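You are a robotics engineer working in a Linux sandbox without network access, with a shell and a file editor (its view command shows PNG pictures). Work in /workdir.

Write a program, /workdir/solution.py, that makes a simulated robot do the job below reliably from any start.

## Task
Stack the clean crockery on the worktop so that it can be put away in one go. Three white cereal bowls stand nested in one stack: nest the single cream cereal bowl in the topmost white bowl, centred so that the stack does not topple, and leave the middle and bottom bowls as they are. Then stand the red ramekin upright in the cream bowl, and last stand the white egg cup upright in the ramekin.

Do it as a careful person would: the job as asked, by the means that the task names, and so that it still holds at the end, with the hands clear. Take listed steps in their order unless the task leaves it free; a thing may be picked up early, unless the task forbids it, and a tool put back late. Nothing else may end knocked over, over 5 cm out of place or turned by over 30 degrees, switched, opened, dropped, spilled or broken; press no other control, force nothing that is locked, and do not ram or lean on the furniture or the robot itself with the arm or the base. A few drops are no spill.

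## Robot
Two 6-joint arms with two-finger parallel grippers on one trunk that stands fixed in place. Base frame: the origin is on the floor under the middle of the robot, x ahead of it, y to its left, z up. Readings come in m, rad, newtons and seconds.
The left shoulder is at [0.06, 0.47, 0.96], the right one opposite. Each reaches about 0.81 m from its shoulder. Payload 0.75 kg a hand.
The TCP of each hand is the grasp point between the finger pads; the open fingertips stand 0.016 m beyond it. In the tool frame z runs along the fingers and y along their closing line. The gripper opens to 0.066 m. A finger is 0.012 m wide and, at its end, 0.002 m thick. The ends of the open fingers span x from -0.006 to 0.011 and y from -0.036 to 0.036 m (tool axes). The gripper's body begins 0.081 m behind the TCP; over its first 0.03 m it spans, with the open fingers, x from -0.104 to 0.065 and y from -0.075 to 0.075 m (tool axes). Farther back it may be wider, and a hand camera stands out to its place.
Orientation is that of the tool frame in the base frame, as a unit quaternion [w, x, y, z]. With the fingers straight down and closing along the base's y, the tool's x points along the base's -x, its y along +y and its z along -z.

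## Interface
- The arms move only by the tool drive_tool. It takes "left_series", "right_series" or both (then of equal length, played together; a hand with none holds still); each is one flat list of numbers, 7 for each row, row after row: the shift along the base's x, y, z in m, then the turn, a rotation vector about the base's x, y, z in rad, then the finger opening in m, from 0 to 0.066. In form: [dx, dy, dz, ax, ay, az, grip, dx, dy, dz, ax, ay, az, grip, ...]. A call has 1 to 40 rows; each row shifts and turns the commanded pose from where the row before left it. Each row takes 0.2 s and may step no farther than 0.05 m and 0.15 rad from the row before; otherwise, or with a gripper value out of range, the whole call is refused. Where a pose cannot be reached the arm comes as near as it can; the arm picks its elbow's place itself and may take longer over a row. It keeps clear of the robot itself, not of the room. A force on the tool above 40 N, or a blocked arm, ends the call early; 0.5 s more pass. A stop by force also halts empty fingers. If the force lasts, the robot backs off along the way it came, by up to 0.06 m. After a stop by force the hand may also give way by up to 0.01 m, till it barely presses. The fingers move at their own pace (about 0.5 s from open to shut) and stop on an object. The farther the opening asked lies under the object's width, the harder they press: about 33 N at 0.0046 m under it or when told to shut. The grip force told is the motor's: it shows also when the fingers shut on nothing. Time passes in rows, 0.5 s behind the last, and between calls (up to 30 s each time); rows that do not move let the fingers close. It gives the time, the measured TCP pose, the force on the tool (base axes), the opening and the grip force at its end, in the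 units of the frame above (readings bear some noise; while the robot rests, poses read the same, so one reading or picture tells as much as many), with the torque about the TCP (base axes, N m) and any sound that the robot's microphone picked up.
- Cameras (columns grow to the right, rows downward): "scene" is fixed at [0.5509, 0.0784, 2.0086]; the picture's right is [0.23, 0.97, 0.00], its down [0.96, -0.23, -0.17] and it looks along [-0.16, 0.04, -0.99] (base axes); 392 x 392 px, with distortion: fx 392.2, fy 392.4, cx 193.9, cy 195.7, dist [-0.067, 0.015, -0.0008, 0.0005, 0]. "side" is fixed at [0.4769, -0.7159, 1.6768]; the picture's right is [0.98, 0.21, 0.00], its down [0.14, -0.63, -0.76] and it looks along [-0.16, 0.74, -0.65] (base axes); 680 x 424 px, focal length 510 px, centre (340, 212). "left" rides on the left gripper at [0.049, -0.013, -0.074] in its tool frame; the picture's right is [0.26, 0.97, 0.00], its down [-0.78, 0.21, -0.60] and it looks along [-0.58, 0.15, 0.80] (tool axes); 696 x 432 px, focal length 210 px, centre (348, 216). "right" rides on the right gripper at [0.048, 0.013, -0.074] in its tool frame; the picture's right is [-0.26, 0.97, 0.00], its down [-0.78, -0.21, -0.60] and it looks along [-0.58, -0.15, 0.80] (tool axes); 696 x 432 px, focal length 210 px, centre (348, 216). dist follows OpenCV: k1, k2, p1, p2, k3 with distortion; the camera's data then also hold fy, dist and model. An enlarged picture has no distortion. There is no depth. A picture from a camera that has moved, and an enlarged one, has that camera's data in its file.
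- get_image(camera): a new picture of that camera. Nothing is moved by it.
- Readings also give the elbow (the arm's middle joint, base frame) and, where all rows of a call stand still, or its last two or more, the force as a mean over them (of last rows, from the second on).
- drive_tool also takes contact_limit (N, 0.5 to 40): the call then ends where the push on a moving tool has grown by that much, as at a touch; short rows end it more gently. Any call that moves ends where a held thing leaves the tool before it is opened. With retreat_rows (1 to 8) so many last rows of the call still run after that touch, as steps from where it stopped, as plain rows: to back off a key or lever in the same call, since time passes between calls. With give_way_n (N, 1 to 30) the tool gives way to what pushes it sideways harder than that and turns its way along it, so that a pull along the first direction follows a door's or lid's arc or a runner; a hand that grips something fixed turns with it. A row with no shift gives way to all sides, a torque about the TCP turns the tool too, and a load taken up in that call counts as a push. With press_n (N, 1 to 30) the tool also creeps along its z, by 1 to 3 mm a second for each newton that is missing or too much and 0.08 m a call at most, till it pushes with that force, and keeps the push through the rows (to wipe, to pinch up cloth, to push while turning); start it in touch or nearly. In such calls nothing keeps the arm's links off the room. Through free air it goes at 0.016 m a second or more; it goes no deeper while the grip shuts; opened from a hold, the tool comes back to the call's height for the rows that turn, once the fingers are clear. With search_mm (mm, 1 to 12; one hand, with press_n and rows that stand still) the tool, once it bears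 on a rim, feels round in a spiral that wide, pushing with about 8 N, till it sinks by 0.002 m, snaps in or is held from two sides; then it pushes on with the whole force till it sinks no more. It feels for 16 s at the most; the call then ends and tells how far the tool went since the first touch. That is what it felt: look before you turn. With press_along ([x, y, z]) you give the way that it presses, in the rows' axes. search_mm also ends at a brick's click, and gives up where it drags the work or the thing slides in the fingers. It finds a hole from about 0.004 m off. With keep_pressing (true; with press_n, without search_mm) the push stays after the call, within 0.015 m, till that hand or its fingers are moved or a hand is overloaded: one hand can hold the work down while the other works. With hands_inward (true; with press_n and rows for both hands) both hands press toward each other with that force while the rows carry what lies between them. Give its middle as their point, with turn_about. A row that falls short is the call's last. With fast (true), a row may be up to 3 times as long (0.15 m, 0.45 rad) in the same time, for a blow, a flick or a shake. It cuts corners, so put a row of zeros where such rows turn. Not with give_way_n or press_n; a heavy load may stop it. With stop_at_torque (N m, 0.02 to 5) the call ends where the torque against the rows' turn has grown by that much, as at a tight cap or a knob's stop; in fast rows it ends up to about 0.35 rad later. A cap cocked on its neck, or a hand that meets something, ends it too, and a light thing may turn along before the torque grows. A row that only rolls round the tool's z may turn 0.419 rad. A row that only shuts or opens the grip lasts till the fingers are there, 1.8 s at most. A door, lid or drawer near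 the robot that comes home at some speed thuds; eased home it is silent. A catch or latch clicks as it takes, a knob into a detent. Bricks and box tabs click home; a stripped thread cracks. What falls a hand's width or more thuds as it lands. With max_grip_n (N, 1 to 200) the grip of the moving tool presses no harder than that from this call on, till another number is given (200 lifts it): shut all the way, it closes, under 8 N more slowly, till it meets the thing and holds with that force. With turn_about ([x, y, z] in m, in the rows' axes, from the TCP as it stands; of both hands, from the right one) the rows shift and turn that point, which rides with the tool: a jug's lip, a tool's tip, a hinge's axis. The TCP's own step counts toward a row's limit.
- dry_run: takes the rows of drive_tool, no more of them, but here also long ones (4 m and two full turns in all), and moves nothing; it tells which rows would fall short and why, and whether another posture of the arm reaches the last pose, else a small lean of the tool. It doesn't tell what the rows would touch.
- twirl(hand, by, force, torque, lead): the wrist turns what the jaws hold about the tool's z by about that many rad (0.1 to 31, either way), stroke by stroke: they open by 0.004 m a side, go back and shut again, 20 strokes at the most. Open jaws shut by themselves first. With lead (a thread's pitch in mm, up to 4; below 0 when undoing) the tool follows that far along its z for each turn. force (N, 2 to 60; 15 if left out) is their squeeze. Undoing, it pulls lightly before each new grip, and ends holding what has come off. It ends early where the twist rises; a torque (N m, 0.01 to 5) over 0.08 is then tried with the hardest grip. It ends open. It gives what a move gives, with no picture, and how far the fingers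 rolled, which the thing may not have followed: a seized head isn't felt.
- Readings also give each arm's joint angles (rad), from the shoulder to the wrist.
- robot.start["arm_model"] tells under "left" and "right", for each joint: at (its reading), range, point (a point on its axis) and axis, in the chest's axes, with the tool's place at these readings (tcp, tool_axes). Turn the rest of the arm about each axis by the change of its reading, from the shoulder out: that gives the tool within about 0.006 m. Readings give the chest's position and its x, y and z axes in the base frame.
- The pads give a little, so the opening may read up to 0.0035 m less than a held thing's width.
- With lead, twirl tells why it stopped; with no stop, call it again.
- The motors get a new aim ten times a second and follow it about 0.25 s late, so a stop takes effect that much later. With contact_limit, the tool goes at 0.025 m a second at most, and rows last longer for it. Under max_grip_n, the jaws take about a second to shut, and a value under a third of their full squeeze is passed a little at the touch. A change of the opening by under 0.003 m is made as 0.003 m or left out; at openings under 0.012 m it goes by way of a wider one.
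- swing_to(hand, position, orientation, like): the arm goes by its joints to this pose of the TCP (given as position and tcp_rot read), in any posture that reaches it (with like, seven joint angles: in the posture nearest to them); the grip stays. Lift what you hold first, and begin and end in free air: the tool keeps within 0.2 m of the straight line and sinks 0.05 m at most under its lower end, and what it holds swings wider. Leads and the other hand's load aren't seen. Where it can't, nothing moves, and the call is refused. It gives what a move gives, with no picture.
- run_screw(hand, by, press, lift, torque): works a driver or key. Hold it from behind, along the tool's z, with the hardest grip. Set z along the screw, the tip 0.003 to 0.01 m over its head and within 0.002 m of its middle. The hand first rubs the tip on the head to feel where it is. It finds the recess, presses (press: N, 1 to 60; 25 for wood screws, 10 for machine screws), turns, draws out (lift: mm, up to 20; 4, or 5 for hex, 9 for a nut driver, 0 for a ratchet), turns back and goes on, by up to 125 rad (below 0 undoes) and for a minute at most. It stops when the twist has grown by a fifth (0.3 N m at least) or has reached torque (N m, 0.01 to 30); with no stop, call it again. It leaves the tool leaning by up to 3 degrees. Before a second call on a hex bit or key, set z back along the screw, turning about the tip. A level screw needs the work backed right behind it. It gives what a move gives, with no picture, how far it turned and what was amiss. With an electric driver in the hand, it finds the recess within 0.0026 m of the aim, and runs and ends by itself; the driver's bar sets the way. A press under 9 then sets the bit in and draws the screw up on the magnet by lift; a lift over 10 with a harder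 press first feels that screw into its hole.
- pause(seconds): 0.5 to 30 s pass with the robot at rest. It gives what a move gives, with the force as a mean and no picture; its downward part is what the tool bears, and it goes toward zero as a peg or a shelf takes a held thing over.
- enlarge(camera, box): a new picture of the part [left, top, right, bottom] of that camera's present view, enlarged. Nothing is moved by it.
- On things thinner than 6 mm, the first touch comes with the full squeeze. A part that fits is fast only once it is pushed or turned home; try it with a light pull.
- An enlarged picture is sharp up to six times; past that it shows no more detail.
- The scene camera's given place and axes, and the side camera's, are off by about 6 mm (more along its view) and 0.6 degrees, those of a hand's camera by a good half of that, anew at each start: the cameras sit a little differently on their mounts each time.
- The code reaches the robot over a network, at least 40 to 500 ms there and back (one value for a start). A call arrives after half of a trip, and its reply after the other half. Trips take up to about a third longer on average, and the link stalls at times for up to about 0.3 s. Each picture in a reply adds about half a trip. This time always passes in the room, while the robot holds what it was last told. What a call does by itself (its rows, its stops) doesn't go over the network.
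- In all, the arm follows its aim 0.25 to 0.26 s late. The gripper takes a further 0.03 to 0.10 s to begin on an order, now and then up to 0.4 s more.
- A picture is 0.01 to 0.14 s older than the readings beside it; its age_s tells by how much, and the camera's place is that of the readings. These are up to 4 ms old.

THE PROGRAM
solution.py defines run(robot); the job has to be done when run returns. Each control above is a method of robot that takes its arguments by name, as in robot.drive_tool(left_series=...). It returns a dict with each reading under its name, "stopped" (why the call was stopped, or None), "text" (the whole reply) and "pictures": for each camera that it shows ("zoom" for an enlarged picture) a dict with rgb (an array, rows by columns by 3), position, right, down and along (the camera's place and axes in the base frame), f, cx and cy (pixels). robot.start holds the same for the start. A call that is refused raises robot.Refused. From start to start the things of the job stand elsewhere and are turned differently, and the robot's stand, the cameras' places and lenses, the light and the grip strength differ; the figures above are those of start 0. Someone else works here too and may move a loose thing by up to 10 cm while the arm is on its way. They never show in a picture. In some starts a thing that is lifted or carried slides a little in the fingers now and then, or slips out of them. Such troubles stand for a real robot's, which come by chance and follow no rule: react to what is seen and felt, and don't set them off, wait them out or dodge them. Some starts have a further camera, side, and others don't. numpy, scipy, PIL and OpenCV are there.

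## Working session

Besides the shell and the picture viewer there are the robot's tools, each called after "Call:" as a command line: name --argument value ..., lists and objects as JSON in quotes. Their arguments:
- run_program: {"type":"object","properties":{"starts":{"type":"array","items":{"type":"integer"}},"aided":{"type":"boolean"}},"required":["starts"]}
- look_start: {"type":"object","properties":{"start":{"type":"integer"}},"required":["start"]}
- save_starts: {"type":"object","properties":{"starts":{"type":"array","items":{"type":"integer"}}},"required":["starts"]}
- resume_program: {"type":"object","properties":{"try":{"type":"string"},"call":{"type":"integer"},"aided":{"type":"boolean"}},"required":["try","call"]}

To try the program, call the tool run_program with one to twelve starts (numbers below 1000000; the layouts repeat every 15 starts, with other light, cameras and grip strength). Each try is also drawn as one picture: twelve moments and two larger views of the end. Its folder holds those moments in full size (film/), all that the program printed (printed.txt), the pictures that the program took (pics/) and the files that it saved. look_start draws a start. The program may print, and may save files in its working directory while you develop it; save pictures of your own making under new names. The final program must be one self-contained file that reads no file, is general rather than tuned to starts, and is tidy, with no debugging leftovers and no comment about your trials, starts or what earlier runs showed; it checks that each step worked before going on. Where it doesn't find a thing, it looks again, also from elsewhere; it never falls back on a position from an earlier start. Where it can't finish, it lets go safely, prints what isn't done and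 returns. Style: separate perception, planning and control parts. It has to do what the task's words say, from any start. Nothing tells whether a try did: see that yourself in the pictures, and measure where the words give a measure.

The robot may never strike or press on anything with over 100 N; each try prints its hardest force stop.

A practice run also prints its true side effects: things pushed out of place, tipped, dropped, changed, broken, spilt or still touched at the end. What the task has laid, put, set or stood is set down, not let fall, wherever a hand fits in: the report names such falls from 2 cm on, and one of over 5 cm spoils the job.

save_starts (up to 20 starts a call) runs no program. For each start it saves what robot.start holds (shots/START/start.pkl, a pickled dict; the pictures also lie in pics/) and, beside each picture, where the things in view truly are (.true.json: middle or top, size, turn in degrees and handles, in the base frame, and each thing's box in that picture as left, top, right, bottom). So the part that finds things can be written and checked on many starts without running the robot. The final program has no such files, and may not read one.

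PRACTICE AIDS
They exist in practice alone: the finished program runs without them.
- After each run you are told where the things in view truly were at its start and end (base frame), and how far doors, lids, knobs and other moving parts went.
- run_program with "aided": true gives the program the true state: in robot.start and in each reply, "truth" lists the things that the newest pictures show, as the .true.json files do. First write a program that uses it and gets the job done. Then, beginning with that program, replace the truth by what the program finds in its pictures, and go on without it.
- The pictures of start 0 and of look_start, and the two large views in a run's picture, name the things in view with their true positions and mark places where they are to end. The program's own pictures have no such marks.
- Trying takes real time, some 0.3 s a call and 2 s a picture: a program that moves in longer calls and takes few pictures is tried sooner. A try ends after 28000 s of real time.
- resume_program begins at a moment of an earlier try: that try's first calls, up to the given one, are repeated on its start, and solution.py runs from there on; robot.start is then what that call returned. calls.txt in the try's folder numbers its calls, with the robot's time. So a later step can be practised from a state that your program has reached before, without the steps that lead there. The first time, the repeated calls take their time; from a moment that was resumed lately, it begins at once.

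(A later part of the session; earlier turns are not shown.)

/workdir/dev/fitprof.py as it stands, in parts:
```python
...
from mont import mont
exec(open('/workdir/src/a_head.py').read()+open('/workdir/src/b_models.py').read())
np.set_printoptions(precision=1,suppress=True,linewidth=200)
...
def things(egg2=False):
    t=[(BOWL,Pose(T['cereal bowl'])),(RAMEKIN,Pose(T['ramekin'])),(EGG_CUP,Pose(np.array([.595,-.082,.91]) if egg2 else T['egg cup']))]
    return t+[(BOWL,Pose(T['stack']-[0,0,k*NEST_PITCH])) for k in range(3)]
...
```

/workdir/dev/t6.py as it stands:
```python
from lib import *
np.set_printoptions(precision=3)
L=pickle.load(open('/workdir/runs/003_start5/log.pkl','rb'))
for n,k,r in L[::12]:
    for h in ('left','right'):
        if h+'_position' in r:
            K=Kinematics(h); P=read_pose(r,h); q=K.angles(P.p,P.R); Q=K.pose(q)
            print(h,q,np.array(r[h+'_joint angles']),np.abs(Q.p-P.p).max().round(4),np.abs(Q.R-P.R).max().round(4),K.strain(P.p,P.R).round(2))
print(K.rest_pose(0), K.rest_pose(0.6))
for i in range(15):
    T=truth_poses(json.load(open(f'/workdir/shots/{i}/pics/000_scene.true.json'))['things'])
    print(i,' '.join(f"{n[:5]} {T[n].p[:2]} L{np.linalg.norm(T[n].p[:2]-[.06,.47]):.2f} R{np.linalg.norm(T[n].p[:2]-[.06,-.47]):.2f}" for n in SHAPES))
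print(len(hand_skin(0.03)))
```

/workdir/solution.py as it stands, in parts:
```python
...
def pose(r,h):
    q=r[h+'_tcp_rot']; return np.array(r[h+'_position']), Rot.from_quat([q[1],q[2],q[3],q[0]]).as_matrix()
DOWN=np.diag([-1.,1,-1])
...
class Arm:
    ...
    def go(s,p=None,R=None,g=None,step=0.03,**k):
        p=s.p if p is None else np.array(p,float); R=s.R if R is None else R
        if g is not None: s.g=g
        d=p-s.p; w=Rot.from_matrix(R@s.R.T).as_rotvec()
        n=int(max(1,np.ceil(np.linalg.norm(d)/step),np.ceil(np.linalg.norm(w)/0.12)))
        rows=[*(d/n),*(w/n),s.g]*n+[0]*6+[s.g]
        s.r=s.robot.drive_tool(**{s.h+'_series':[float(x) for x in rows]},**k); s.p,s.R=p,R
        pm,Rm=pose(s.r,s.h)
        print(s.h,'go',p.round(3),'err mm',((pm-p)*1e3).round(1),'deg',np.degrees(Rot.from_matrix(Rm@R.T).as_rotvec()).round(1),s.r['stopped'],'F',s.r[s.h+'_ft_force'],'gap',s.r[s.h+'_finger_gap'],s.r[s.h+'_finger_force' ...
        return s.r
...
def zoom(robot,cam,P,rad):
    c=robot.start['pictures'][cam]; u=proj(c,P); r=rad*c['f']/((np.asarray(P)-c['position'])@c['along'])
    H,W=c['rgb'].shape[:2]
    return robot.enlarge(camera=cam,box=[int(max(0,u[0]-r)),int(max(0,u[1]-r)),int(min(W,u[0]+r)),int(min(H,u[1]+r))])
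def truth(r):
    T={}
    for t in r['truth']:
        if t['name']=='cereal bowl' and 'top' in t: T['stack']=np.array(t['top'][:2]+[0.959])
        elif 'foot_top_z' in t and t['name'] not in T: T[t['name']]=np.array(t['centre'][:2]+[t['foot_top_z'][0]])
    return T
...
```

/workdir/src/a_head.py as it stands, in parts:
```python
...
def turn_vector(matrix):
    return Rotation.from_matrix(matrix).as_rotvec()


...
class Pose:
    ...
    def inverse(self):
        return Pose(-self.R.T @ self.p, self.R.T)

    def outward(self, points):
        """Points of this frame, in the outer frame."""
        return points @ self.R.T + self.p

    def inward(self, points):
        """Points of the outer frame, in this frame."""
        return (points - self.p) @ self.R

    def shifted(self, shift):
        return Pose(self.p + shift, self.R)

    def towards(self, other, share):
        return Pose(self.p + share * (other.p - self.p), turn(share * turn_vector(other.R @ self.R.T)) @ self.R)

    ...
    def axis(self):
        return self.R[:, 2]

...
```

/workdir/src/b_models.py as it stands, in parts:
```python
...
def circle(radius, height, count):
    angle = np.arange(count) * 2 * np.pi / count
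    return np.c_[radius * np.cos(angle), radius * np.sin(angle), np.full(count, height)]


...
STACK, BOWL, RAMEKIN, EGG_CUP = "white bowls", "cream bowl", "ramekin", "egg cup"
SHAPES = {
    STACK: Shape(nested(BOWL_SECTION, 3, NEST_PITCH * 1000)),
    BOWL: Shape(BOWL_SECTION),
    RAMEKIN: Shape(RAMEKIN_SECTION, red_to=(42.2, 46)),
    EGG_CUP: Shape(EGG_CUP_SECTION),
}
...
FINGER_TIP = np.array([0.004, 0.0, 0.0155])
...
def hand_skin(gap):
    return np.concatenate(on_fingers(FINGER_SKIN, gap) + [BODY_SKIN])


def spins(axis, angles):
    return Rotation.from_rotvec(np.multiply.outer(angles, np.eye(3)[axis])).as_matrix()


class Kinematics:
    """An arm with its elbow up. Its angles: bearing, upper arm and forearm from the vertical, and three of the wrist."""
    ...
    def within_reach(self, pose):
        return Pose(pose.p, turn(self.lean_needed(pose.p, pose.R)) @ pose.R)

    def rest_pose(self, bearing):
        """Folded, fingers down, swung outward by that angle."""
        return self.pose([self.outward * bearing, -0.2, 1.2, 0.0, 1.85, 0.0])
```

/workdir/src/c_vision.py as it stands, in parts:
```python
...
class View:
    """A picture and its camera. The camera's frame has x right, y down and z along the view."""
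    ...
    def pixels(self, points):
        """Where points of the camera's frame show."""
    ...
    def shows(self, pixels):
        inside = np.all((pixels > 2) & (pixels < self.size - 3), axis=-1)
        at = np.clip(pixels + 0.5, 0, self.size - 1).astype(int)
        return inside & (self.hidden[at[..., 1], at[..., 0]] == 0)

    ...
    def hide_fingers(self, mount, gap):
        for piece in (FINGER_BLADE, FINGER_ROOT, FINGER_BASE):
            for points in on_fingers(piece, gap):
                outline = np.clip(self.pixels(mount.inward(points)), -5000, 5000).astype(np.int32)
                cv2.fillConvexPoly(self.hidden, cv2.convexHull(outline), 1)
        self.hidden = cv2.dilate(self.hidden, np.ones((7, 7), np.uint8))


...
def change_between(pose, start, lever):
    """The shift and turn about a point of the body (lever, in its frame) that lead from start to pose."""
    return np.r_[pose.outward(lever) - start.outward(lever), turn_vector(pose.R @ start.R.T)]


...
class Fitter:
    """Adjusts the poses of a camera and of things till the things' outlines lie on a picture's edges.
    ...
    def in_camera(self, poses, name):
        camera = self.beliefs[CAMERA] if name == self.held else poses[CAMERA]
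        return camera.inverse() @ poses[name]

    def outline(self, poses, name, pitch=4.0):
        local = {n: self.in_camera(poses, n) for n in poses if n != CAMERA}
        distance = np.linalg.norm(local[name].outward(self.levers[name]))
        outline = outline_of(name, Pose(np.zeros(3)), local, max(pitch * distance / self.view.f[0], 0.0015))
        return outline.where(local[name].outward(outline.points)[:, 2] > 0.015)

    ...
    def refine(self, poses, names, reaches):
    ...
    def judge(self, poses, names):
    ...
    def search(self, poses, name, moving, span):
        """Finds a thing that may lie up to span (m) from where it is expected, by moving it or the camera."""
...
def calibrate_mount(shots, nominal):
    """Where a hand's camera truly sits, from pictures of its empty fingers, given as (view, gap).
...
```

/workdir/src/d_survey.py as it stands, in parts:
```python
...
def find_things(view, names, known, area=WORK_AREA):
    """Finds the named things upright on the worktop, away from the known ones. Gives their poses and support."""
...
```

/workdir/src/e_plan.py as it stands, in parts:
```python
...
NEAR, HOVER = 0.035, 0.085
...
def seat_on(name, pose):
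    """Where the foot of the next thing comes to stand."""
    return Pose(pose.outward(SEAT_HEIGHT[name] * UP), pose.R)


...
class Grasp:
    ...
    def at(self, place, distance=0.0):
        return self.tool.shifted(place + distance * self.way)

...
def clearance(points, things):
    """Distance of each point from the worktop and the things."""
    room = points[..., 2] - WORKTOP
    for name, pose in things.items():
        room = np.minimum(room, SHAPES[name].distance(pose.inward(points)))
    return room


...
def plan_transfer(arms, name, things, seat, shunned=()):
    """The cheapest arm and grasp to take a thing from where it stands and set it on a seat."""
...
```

```bash
cd /workdir; python3 - <<'E'
s=open('src/b_models.py').read()
s=s.replace('''    return Rotation.from_rotvec(np.multiply.outer(angles, np.eye(3)[axis])).as_matrix()
''','''    """Rotation matrices about a coordinate axis."""
    skew = np.cross(np.eye(3), np.eye(3)[axis])
    return np.eye(3) + np.multiply.outer(np.sin(angles), skew) + np.multiply.outer(1 - np.cos(angles), skew @ skew)
''')
open('src/b_models.py','w').write(s)
E
cat >> src/e_plan.py <<'E'
def straight_path(start, goal):
    return [start.towards(goal, share) for share in np.linspace(0, 1, 5)]


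def joint_path(kinematics, poses):
    """Closely spaced poses through the given ones, with all joints turning evenly between them."""
    angles = [kinematics.angles(pose.p, pose.R) for pose in poses]
    path = [poses[0]]
    for a, b in zip(angles, angles[1:]):
        path += [kinematics.pose(a + share * (b - a)) for share in np.linspace(0, 1, int(np.abs(b - a).max() / 0.04) + 2)[1:]]
    return path


def plan_route(arm, goal, skin, things, level):
    """A way of the tool to a goal (as the arm reads it) on which these points of the tool's frame stay clear.
    Without a level the way is direct if it can be; else it crosses at that height or above."""
    start, best, least = arm.read, None, np.inf
    lowest = max(start.p[2], goal.p[2], level or 0)
    for height in ([None] if level is None else []) + list(lowest + np.array([0, 0.025, 0.05, 0.09, 0.14])):
        corners = [] if height is None else [Pose(np.r_[pose.p[:2], height], pose.R) for pose in (start, goal)]
        path = joint_path(arm.kinematics, [start] + [arm.kinematics.within_reach(c) for c in corners] + [goal])
        room = clearance(np.array([arm.as_true(pose).outward(skin) for pose in path]), things).min(1)
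        gone = np.r_[0, np.cumsum([np.linalg.norm(b.p - a.p) for a, b in zip(path, path[1:])])]
        need = np.minimum(0.035, np.minimum(room[0] + 0.2 * gone, room[-1] + 0.2 * (gone[-1] - gone)))
        lack = np.max(need - room)
        if lack < least - 0.002:
            best, least = path, lack
        if lack < 0.006:
            break
    return best


def paced(path, step, swing):
    """The poses of a path row by row, easing in and out, with at most that step (m) and swing (rad) a row."""
    spans = [max(np.linalg.norm(b.p - a.p) / step, np.linalg.norm(turn_vector(b.R @ a.R.T)) / swing, 1e-6)
             for a, b in zip(path, path[1:])]
    gone = np.r_[0, np.cumsum(spans)]
    count = int(np.ceil(gone[-1])) + (2 if gone[-1] > 1.5 else 0)
    speeds = np.minimum(np.minimum(np.arange(1, count + 1), np.arange(count, 0, -1)), 2.5)
    while gone[-1] * speeds.max() / speeds.sum() > 1.05:
        speeds = np.insert(speeds, len(speeds) // 2, 2.5)
    places = np.interp(np.cumsum(speeds) / speeds.sum() * gone[-1], gone, np.arange(len(path)))
    index = np.minimum(places.astype(int), len(path) - 2)
    return [path[0]] + [path[i].towards(path[i + 1], place - i) for i, place in zip(index, places)]


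E
cat > src/f_arm.py <<'E'
# ---------------------------------------------------------------- control: one arm

class Setback(Exception):
    """A step did not work out."""


class Arm:
    """An arm: its readings, what its camera has shown of their error, what it holds, and its moves."""
    BRISK, CAREFUL, SLOW = (0.04, 0.13), (0.022, 0.09), (0.007, 0.04)

    def __init__(self, robot, side):
        self.robot, self.side, self.kinematics = robot, side, Kinematics(side)
        self.note(robot.start)
        self.opening = OPEN
        self.given_mount = self.mount = self.read.inverse() @ View(robot.start["pictures"][side]).pose
        self.rise, self.twist, self.checked_at = 0.0, np.eye(3), None
        self.held, self.grip = None, None

    def note(self, reply):
        w, x, y, z = reply[self.side + "_tcp_rot"]
        self.read = Pose(np.array(reply[self.side + "_position"], float), Rotation.from_quat([x, y, z, w]).as_matrix())
        self.gap = reply[self.side + "_finger_gap"]

    def heading(self, p):
        ray = p - self.kinematics.shoulder
        return spins(2, np.arctan2(ray[..., 1], ray[..., 0]))

    def error_turn(self, p):
        """The hand's turn against its reading. It swings round the shoulder with the arm."""
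        return self.heading(p) @ self.twist @ np.swapaxes(self.heading(p), -1, -2)

    def as_true(self, read):
        return Pose(read.p + self.rise * UP, self.error_turn(read.p) @ read.R)

    def as_read_many(self, p, R):
        return p - self.rise * UP, np.swapaxes(self.error_turn(p), -1, -2) @ R

    def as_read(self, pose):
        return self.kinematics.within_reach(Pose(*self.as_read_many(pose.p, pose.R)))

    @property
    def pose(self):
        return self.as_true(self.read)

    def correct(self, tool):
        """Takes over the height and tilt of the tool as a picture showed them."""
        self.rise = tool.p[2] - self.read.p[2]
        self.twist = self.heading(self.read.p).T @ tool.R @ self.read.R.T @ self.heading(self.read.p)
        self.checked_at = self.read

    def doubt(self):
        """How far the tool may have strayed from its corrected reading since the last picture."""
        if self.checked_at is None:
            return doubt(0.015, 4.0, 0.005)
        gone = np.linalg.norm(self.read.p - self.checked_at.p)
        turned = np.linalg.norm(turn_vector(self.read.R @ self.checked_at.R.T))
        return doubt(0.0015 + 0.06 * gone + 0.003 * turned, min(0.7 + 8 * gone + 1.5 * turned, 3.0),
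                     min(0.001 + 0.015 * gone + 0.002 * turned, 0.005))

    def picture(self):
        view = View(self.robot.get_image(camera=self.side)["pictures"][self.side])
        self.read = view.pose @ self.given_mount.inverse()
        return view

    def drive(self, rows, **options):
        for first in range(0, len(rows), 40):
            series = [float(value) for row in rows[first:first + 40] for value in (*row, self.opening)]
            reply = self.robot.drive_tool(**{self.side + "_series": series}, **options)
            self.note(reply)
            if reply["stopped"]:
                raise Setback(f"the {self.side} arm stopped: {reply['stopped']}")

    def follow(self, path, pace):
        poses = paced(path, *pace)
        self.drive([change_between(b, a, np.zeros(3)) for a, b in zip(poses, poses[1:])] + [np.zeros(6)])

    def settle(self, target, tolerance):
        """Makes up for what the soft joints leave undone of a move."""
        for _ in range(6):
            error = change_between(target, self.read, np.zeros(3))
            if np.linalg.norm(error[:3]) < tolerance and np.linalg.norm(error[3:]) < 0.012 + 6 * tolerance:
                break
            self.follow(straight_path(self.read, target), self.SLOW)

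    def move(self, goal, pace, tolerance):
        target = self.as_read(goal)
        self.follow(straight_path(self.read, target), pace)
        self.settle(target, tolerance)

    def travel(self, goal, things, level=None):
        """Goes to a pose by a way clear of the things."""
        skin = hand_skin(max(self.gap, self.opening))[::3]
        if self.held:
            skin = np.r_[skin, self.grip.outward(SHAPES[self.held].skin(0.02))]
        target = self.as_read(goal)
        path = plan_route(self, target, skin, {n: p for n, p in things.items() if n != self.held}, level)
        self.follow(path, self.CAREFUL if self.held else self.BRISK)
        self.settle(target, 0.008)

    def set_fingers(self, opening):
        self.opening = opening
        self.drive([np.zeros(6)] * 3)


E
cat > src/g_job.py <<'E'
# ---------------------------------------------------------------- control: the job

ORDER = [STACK, BOWL, RAMEKIN, EGG_CUP]
REST_LEVEL = 1.16


class Job:
    def __init__(self, robot):
        self.robot = robot
        self.arms = [Arm(robot, side) for side in ("left", "right")]
        self.things = {}
        self.pile = [STACK]

    def fixed_view(self, camera):
        return View(self.robot.get_image(camera=camera)["pictures"][camera])

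    def calibrate(self, arm):
        shots = [(View(self.robot.start["pictures"][arm.side]), arm.gap)]
        arm.mount, score = calibrate_mount(shots, arm.given_mount)

    def rest(self, arm, bearing=0.3):
        goal = arm.as_true(arm.kinematics.rest_pose(bearing))
        if np.linalg.norm(goal.p - arm.pose.p) > 0.02:
            arm.travel(goal, self.things, REST_LEVEL)

    def survey(self, names):
        known = {n: p for n, p in self.things.items() if n not in names}
        found = find_things(self.fixed_view("scene"), names, known)
        self.things.update({n: pose for n, (pose, _) in found.items()})

    def fitter(self, arm, view, doubts):
        beliefs = {CAMERA: arm.pose @ arm.mount, **self.things}
        if arm.held:
            beliefs[arm.held] = arm.pose @ arm.grip
        doubts = {CAMERA: arm.doubt(), **{n: doubt(0.0003, 0.2) for n in self.things}, **doubts}
        return Fitter(view, beliefs, doubts, arm.held, arm.mount.inward(np.zeros(3)))

    def look(self, arm):
        view = arm.picture()
        view.hide_fingers(arm.mount, arm.gap)
        return view

    def locate(self, arm, view, group, span):
        """Finds a group of stacked things in a hand's picture; corrects the hand's tilt and the group's place."""
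        fitter = self.fitter(arm, view, {CAMERA: np.maximum(arm.doubt(), doubt(span / 3, 0, 0))})
        names = group[::-1][:2]
        fit = fitter.judge(fitter.refine(fitter.beliefs, names, (8, 6, 4, 3)), names)
        if fit.support[names[0]] < 0.8:
            wide = fitter.search(fitter.beliefs, names[0], CAMERA, span)
            wide = fitter.judge(fitter.refine(wide.poses, names, (4, 3)), names)
            fit = max(fit, wide, key=lambda f: f.support[names[0]])
        if fit.support[names[0]] < 0.6 or fit.seen[names[0]] < 15:
            return False
        tool = fit.poses[CAMERA] @ arm.mount.inverse()
        aside = (arm.pose.p - tool.p) * [1, 1, 0]
        self.things.update({name: self.things[name].shifted(aside) for name in group})
        arm.correct(tool)
        return True

    def check_hold(self, arm, view, loose):
        """Measures how the held thing sits in the fingers."""
        name = arm.held
        fitter = self.fitter(arm, view, {name: doubt(0.004, 6) if loose else doubt(0.0015, 2)})
        fit = fitter.judge(fitter.refine(fitter.beliefs, [name], (12, 8, 6, 4, 3) if loose else (6, 4, 3)), [name])
        if fit.support[name] < 0.7:
            fit = max(fit, fitter.search(fitter.beliefs, name, name, 0.02), key=lambda f: f.support[name])
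        if fit.support[name] < 0.5:
            return False
        arm.grip = arm.pose.inverse() @ fit.poses[name]
        return True

    def pick(self, plan, name, seat):
        arm, grasp = plan.arm, plan.grasp
        arm.opening = grasp.opening
        arm.travel(grasp.at(self.things[name].p, HOVER), self.things, REST_LEVEL - 0.04)
        if not self.locate(arm, self.look(arm), [name], 0.04):
            raise Setback(f"the {name} is not where it was")
        for distance in (NEAR, 0.0):
            for _ in range(4):
                arm.move(grasp.at(self.things[name].p, distance), arm.CAREFUL if distance else arm.SLOW, 0.0015)
                if not self.locate(arm, self.look(arm), [name], 0.015):
                    raise Setback(f"the {name} is not where it was")
                if np.linalg.norm(grasp.at(self.things[name].p, distance).p - arm.pose.p) < (0.004 if distance else 0.002):
                    break
        arm.held, arm.grip = name, arm.pose.inverse() @ self.things[name]
        arm.set_fingers(0.0)
        self.check_hold(arm, self.look(arm), True)
        arm.move(arm.pose.shifted(NEAR * UP), arm.SLOW, 0.01)
        if not self.check_hold(arm, self.look(arm), True):
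            raise Setback(f"the {name} is not in the hand")

    def holding_pose(self, arm, plan, seat, height):
        """The tool's pose that holds the thing upright at a height above its seat, turned as planned."""
        tool = arm.grip.inverse()
        turned = plan.end_grasp.tool.R @ tool.R.T
        yaw = spins(2, np.arctan2(turned[1, 0] - turned[0, 1], turned[0, 0] + turned[1, 1]))
        return Pose(seat.p + height * UP, yaw) @ tool

    def place(self, plan, name):
        arm, below = plan.arm, self.pile[-1]

        def goal(height):
            return self.holding_pose(arm, plan, seat_on(below, self.things[below]), height)

        arm.travel(goal(HOVER + 0.01), self.things)
        span = 0.035
        for height, tolerance in ((HOVER + 0.01, 0.008), (0.055, 0.004), (0.025, 0.003), (0.012, 0.002), (0.003, 0.002)):
            for _ in range(4):
                if span < 0.03:
                    arm.move(goal(height), arm.SLOW, tolerance * 0.6)
                view = self.look(arm)
                self.check_hold(arm, view, span > 0.03)
                self.locate(arm, view, self.pile, span)
                span = 0.012
                if np.linalg.norm(goal(height).p - arm.pose.p) < tolerance:
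                    break
        self.things[name] = arm.pose @ arm.grip
        arm.set_fingers(plan.grasp.release)
        arm.held = None
        self.things[name] = seat_on(below, self.things[below])
        self.pile.append(name)
        self.look(arm)
        arm.move(arm.pose.shifted(NEAR * plan.end_grasp.way), arm.SLOW, 0.01)
        self.locate(arm, self.look(arm), self.pile, 0.012)
        arm.move(arm.pose.shifted(0.04 * UP), arm.CAREFUL, 0.01)
        self.locate(arm, self.look(arm), self.pile, 0.012)

    def do(self):
        for arm in self.arms:
            self.calibrate(arm)
            self.rest(arm)
        self.survey(ORDER)
        for name in ORDER[1:]:
            seat = seat_on(self.pile[-1], self.things[self.pile[-1]])
            plan = plan_transfer(self.arms, name, self.things, seat)
            for arm in self.arms:
                if arm is not plan.arm:
                    self.rest(arm)
            self.pick(plan, name, seat)
            self.place(plan, name)
        for arm in self.arms:
            self.rest(arm)


def run(robot):
    Job(robot).do()
E
cat > dev/suffix.py <<'E'


# ======== development logging
import pickle as _pickle, time as _time, traceback as _tb
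np.set_printoptions(precision=1, suppress=True, linewidth=220)
_D = dict(n=0, ims=[], truth=[], t=0.0, fits=[], log=[])
def _log(*a): _D['log'].append(' '.join(str(x) for x in a))
class _Rec:
    def __init__(s, robot): s.r = robot; s.log = [('start', {}, dict(robot.start))]; s.start = robot.start; s.Refused = robot.Refused
    def __getattr__(s, n):
        def f(**k):
            r = getattr(s.r, n)(**k); q = dict(r)
            if q.get('pictures'):
                q['pictures'] = {c: {**p, 'rgb': cv2.imencode('.png', np.asarray(p['rgb']))[1]} for c, p in q['pictures'].items()}
                _D['truth'] = r.get('truth', []); _D['n'] += 1
            _D['t'] = r.get('time', _D['t']); _D['call'] = len(s.log)
            s.log.append((n, k, q))
            if n == 'drive_tool':
                h = 'left' if 'left_series' in k else 'right'; rows = np.reshape(k[h + '_series'], (-1, 7))
                _log(f"   #{len(s.log)-1} t{_D['t']:.0f} {h[0]} rows {len(rows)} d", rows[:, :3].sum(0) * 1e3, np.degrees(rows[:, 3:6].sum(0)), 'g%.0f' % (rows[-1, 6] * 1e3), '->', np.array(r[h + '_position']) * 1e3,
                     'gap %.1f f %.0f' % (r[h + '_finger_gap'] * 1e3, r[h + '_finger_force']), 'F', np.round(r[h + '_ft_force']), r['stopped'] or '', [x + ':' + str(r[x]) for x in r if 'reach' in x or 'sound' in x or 'heard' in x] or '')
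            return r
        return f
def _truth(name):
    for t in _D['truth']:
        if 'foot_top_z' in t and t['name'] == {BOWL: 'cereal bowl'}.get(name, name): return t
def _tr(name):
    t = _truth(name)
    return '' if not t else f"TRUE {np.array(t['centre'])*1e3} tilt {t['tilt']}"
def _draw(F, fit, names, text):
    v = np.clip(F.view.rgb[:, :, ::-1], 0, 255).astype(np.uint8).copy()
    cs, _ = cv2.findContours(F.view.hidden, cv2.RETR_LIST, cv2.CHAIN_APPROX_NONE); cv2.drawContours(v, cs, -1, (255, 128, 0), 1)
    for n in names:
        o = F.outline(fit.poses, n, 6.0); u = F.view.pixels(F.in_camera(fit.poses, n).outward(o.points)); k = F.view.shows(u)
        for p, kk in zip(u[k], o.kinds[k]): cv2.circle(v, tuple((p * 16).astype(int)), 16, [(0, 255, 0), (255, 255, 0), (255, 0, 255)][kk], -1, cv2.LINE_AA, 4)
    cv2.putText(v, text, (5, 20), 0, 0.6, (0, 255, 255), 2)
    return v
def _patch(cls, name):
    def deco(f):
        old = getattr(cls, name)
        setattr(cls, name, lambda *a, **k: f(old, *a, **k))
    return deco
@_patch(Fitter, 'judge')
def _(old, s, poses, names):
    fit = old(s, poses, names); _D['fits'].append((s, fit, list(names))); return fit
def _best(name):
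    c = [x for x in _D['fits'] if x[2][0] == name]
    return max(c, key=lambda x: (x[1].support[name], len(x[2]))) if c else None
def _save(tag, name):
    b = _best(name)
    if b:
        s = ' '.join(f'{n[:5]} {b[1].support[n]:.2f}/{b[1].seen[n]:.0f}' for n in b[2])
        cv2.imwrite(f"f{_D['n']:03d}_{tag}.jpg", _draw(*b, f"{_D['n']} {tag} {s}"), [1, 88])
        return s + f" fits {len(_D['fits'])}"
@_patch(Job, 'locate')
def _(old, s, arm, view, group, *a, **k):
    _D['fits'] = []; was = s.things[group[-1]].p; ok = old(s, arm, view, group, *a, **k); p = s.things[group[-1]]
    _log(f"P{_D['n']} locate", ok, _save('loc', group[-1]), 'centre', p.outward(SHAPES[group[-1]].height / 2 * UP) * 1e3, 'moved', (p.p - was) * 1e3, 'rise %.1f' % (arm.rise * 1e3), 'twist', np.degrees(turn_vector(arm.twist)), _tr(group[-1]))
    return ok
@_patch(Job, 'check_hold')
def _(old, s, arm, view, *a, **k):
    _D['fits'] = []; was = arm.grip; name = arm.held; ok = old(s, arm, view, *a, **k); p = arm.pose @ arm.grip
    c = change_between(arm.grip, was, was.inward(FINGER_TIP))
    _log(f"P{_D['n']} hold", ok, _save('hold', name), 'centre', p.outward(SHAPES[name].height / 2 * UP) * 1e3, 'tilt %.1f' % np.degrees(p.tilt), 'slid', c[:3] * 1e3, np.degrees(c[3:]), 'tip', arm.grip.inward(FINGER_TIP)[2:] * 1e3, _tr(name))
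    return ok
@_patch(Job, 'pick')
def _(old, s, plan, name, *a, **k):
    g = plan.grasp
    print(f"t{_D['t']:.0f} PICK {name} {plan.arm.side} cost {plan.cost:.1f} depth {(SHAPES[name].height - g.tool.outward(FINGER_TIP)[2]) * 1e3:.0f} skew {np.degrees(np.arcsin(-g.tool.R[:, 0] @ g.way)):.0f}")
    return old(s, plan, name, *a, **k)
_run, _print = run, print
def print(*a):
    _print(*a); _log('>>', *a)
def run(robot):
    rec = _Rec(robot); t0 = _time.process_time()
    try:
        _run(rec)
    except Exception:
        print(_tb.format_exc())
    print(f"end t{_D['t']:.0f} calls {len(rec.log)} pictures {_D['n']} cpu {_time.process_time() - t0:.0f}")
    _pickle.dump(rec.log, open('log.pkl', 'wb')); open('dev.txt', 'w').write('\n'.join(_D['log']) + '\n')
E
cat > mk.sh <<'E'
#!/bin/sh
cd /workdir
if [ "$1" = final ]; then cat src/*.py > solution.py; else cat src/*.py dev/suffix.py $1 > solution.py; fi
python3 -c "import solution"
E
chmod +x mk.sh; ./mk.sh; cd dev; python3 t6.py | head -3
```

```text
left [-0.001 -0.141  1.248 -0.     1.899 -0.003] [ 0.    -0.337  0.     1.587  0.     1.901  0.002] 0.0 0.0 0.03
right [ 0.001 -0.14   1.248 -0.002  1.899 -0.003] [ 0.002 -0.337  0.     1.585 -0.002  1.901 -0.003] 0.0 0.0 0.03
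left [-0.002 -0.142  1.249  0.002  1.899 -0.003] [ 0.    -0.337  0.     1.587 -0.002  1.901  0.002] 0.0 0.0 0.03
```

Call:
run_program --starts '[4]' --aided true

```text
start 4: the program ran to its end; ended at 235 s after 137 calls; force stops 0; side effects: none; picture: runs/005_start4/film.png
truly, at the start (base frame, m): cereal bowl middle [0.38, 0.169, 0.944], turned -85.0 degrees; cereal bowl top [0.349, -0.08, 0.967], turned -90.0 degrees; ramekin middle [0.319, -0.333, 0.933], turned 136.0 degrees; bowl top [0.38, 0.169, 0.918], turned -85.0 degrees; egg cup middle [0.517, -0.269, 0.941], turned 171.0 degrees; ramekin top [0.319, -0.333, 0.918], turned 136.0 degrees; cereal bowl middle [0.349, -0.08, 0.993], turned -90.0 degrees; cereal bowl middle [0.349, -0.08, 0.969], turned -90.0 degrees; cereal bowl middle [0.349, -0.08, 0.944], turned -90.0 degrees; right hotplate lid middle [0.567, 0.575, 0.904], turned to -0.0 degrees (shut 0.0, open 88.0)
truly, at the end (base frame, m): cereal bowl middle [0.349, -0.08, 1.018], turned -73.0 degrees; cereal bowl top [0.349, -0.08, 0.967], turned -90.0 degrees; ramekin middle [0.348, -0.081, 1.022], turned 135.0 degrees; bowl top [0.349, -0.08, 0.992], turned -73.0 degrees; egg cup middle [0.349, -0.079, 1.038], turned -148.0 degrees; ramekin top [0.347, -0.081, 1.007], turned 135.0 degrees; right hotplate lid middle [0.567, 0.575, 0.904], turned to -0.0 degrees (shut 0.0, open 88.0)
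truly, parts that move: right hotplate lid turns from 0 (shut) to 88 (open) degrees: -0 at the start, -0 to -0 on the way, -0 at the end; right unit top drawer slides from 0 (shut) to 420 (open) mm: 0 at the start, 0 to 0 on the way, 0 at the end; salt mill head turns from 0 (shut) to 360 (open) degrees: 0 at the start, 0 to 0 on the way, 0 at the end
t7 PICK cream bowl left cost 1.5 depth 18 skew -0
t85 PICK ramekin right cost 3.2 depth 14 skew 0
t147 PICK egg cup right cost 0.3 depth 19 skew 20
end t235 calls 138 pictures 43 cpu 16
```

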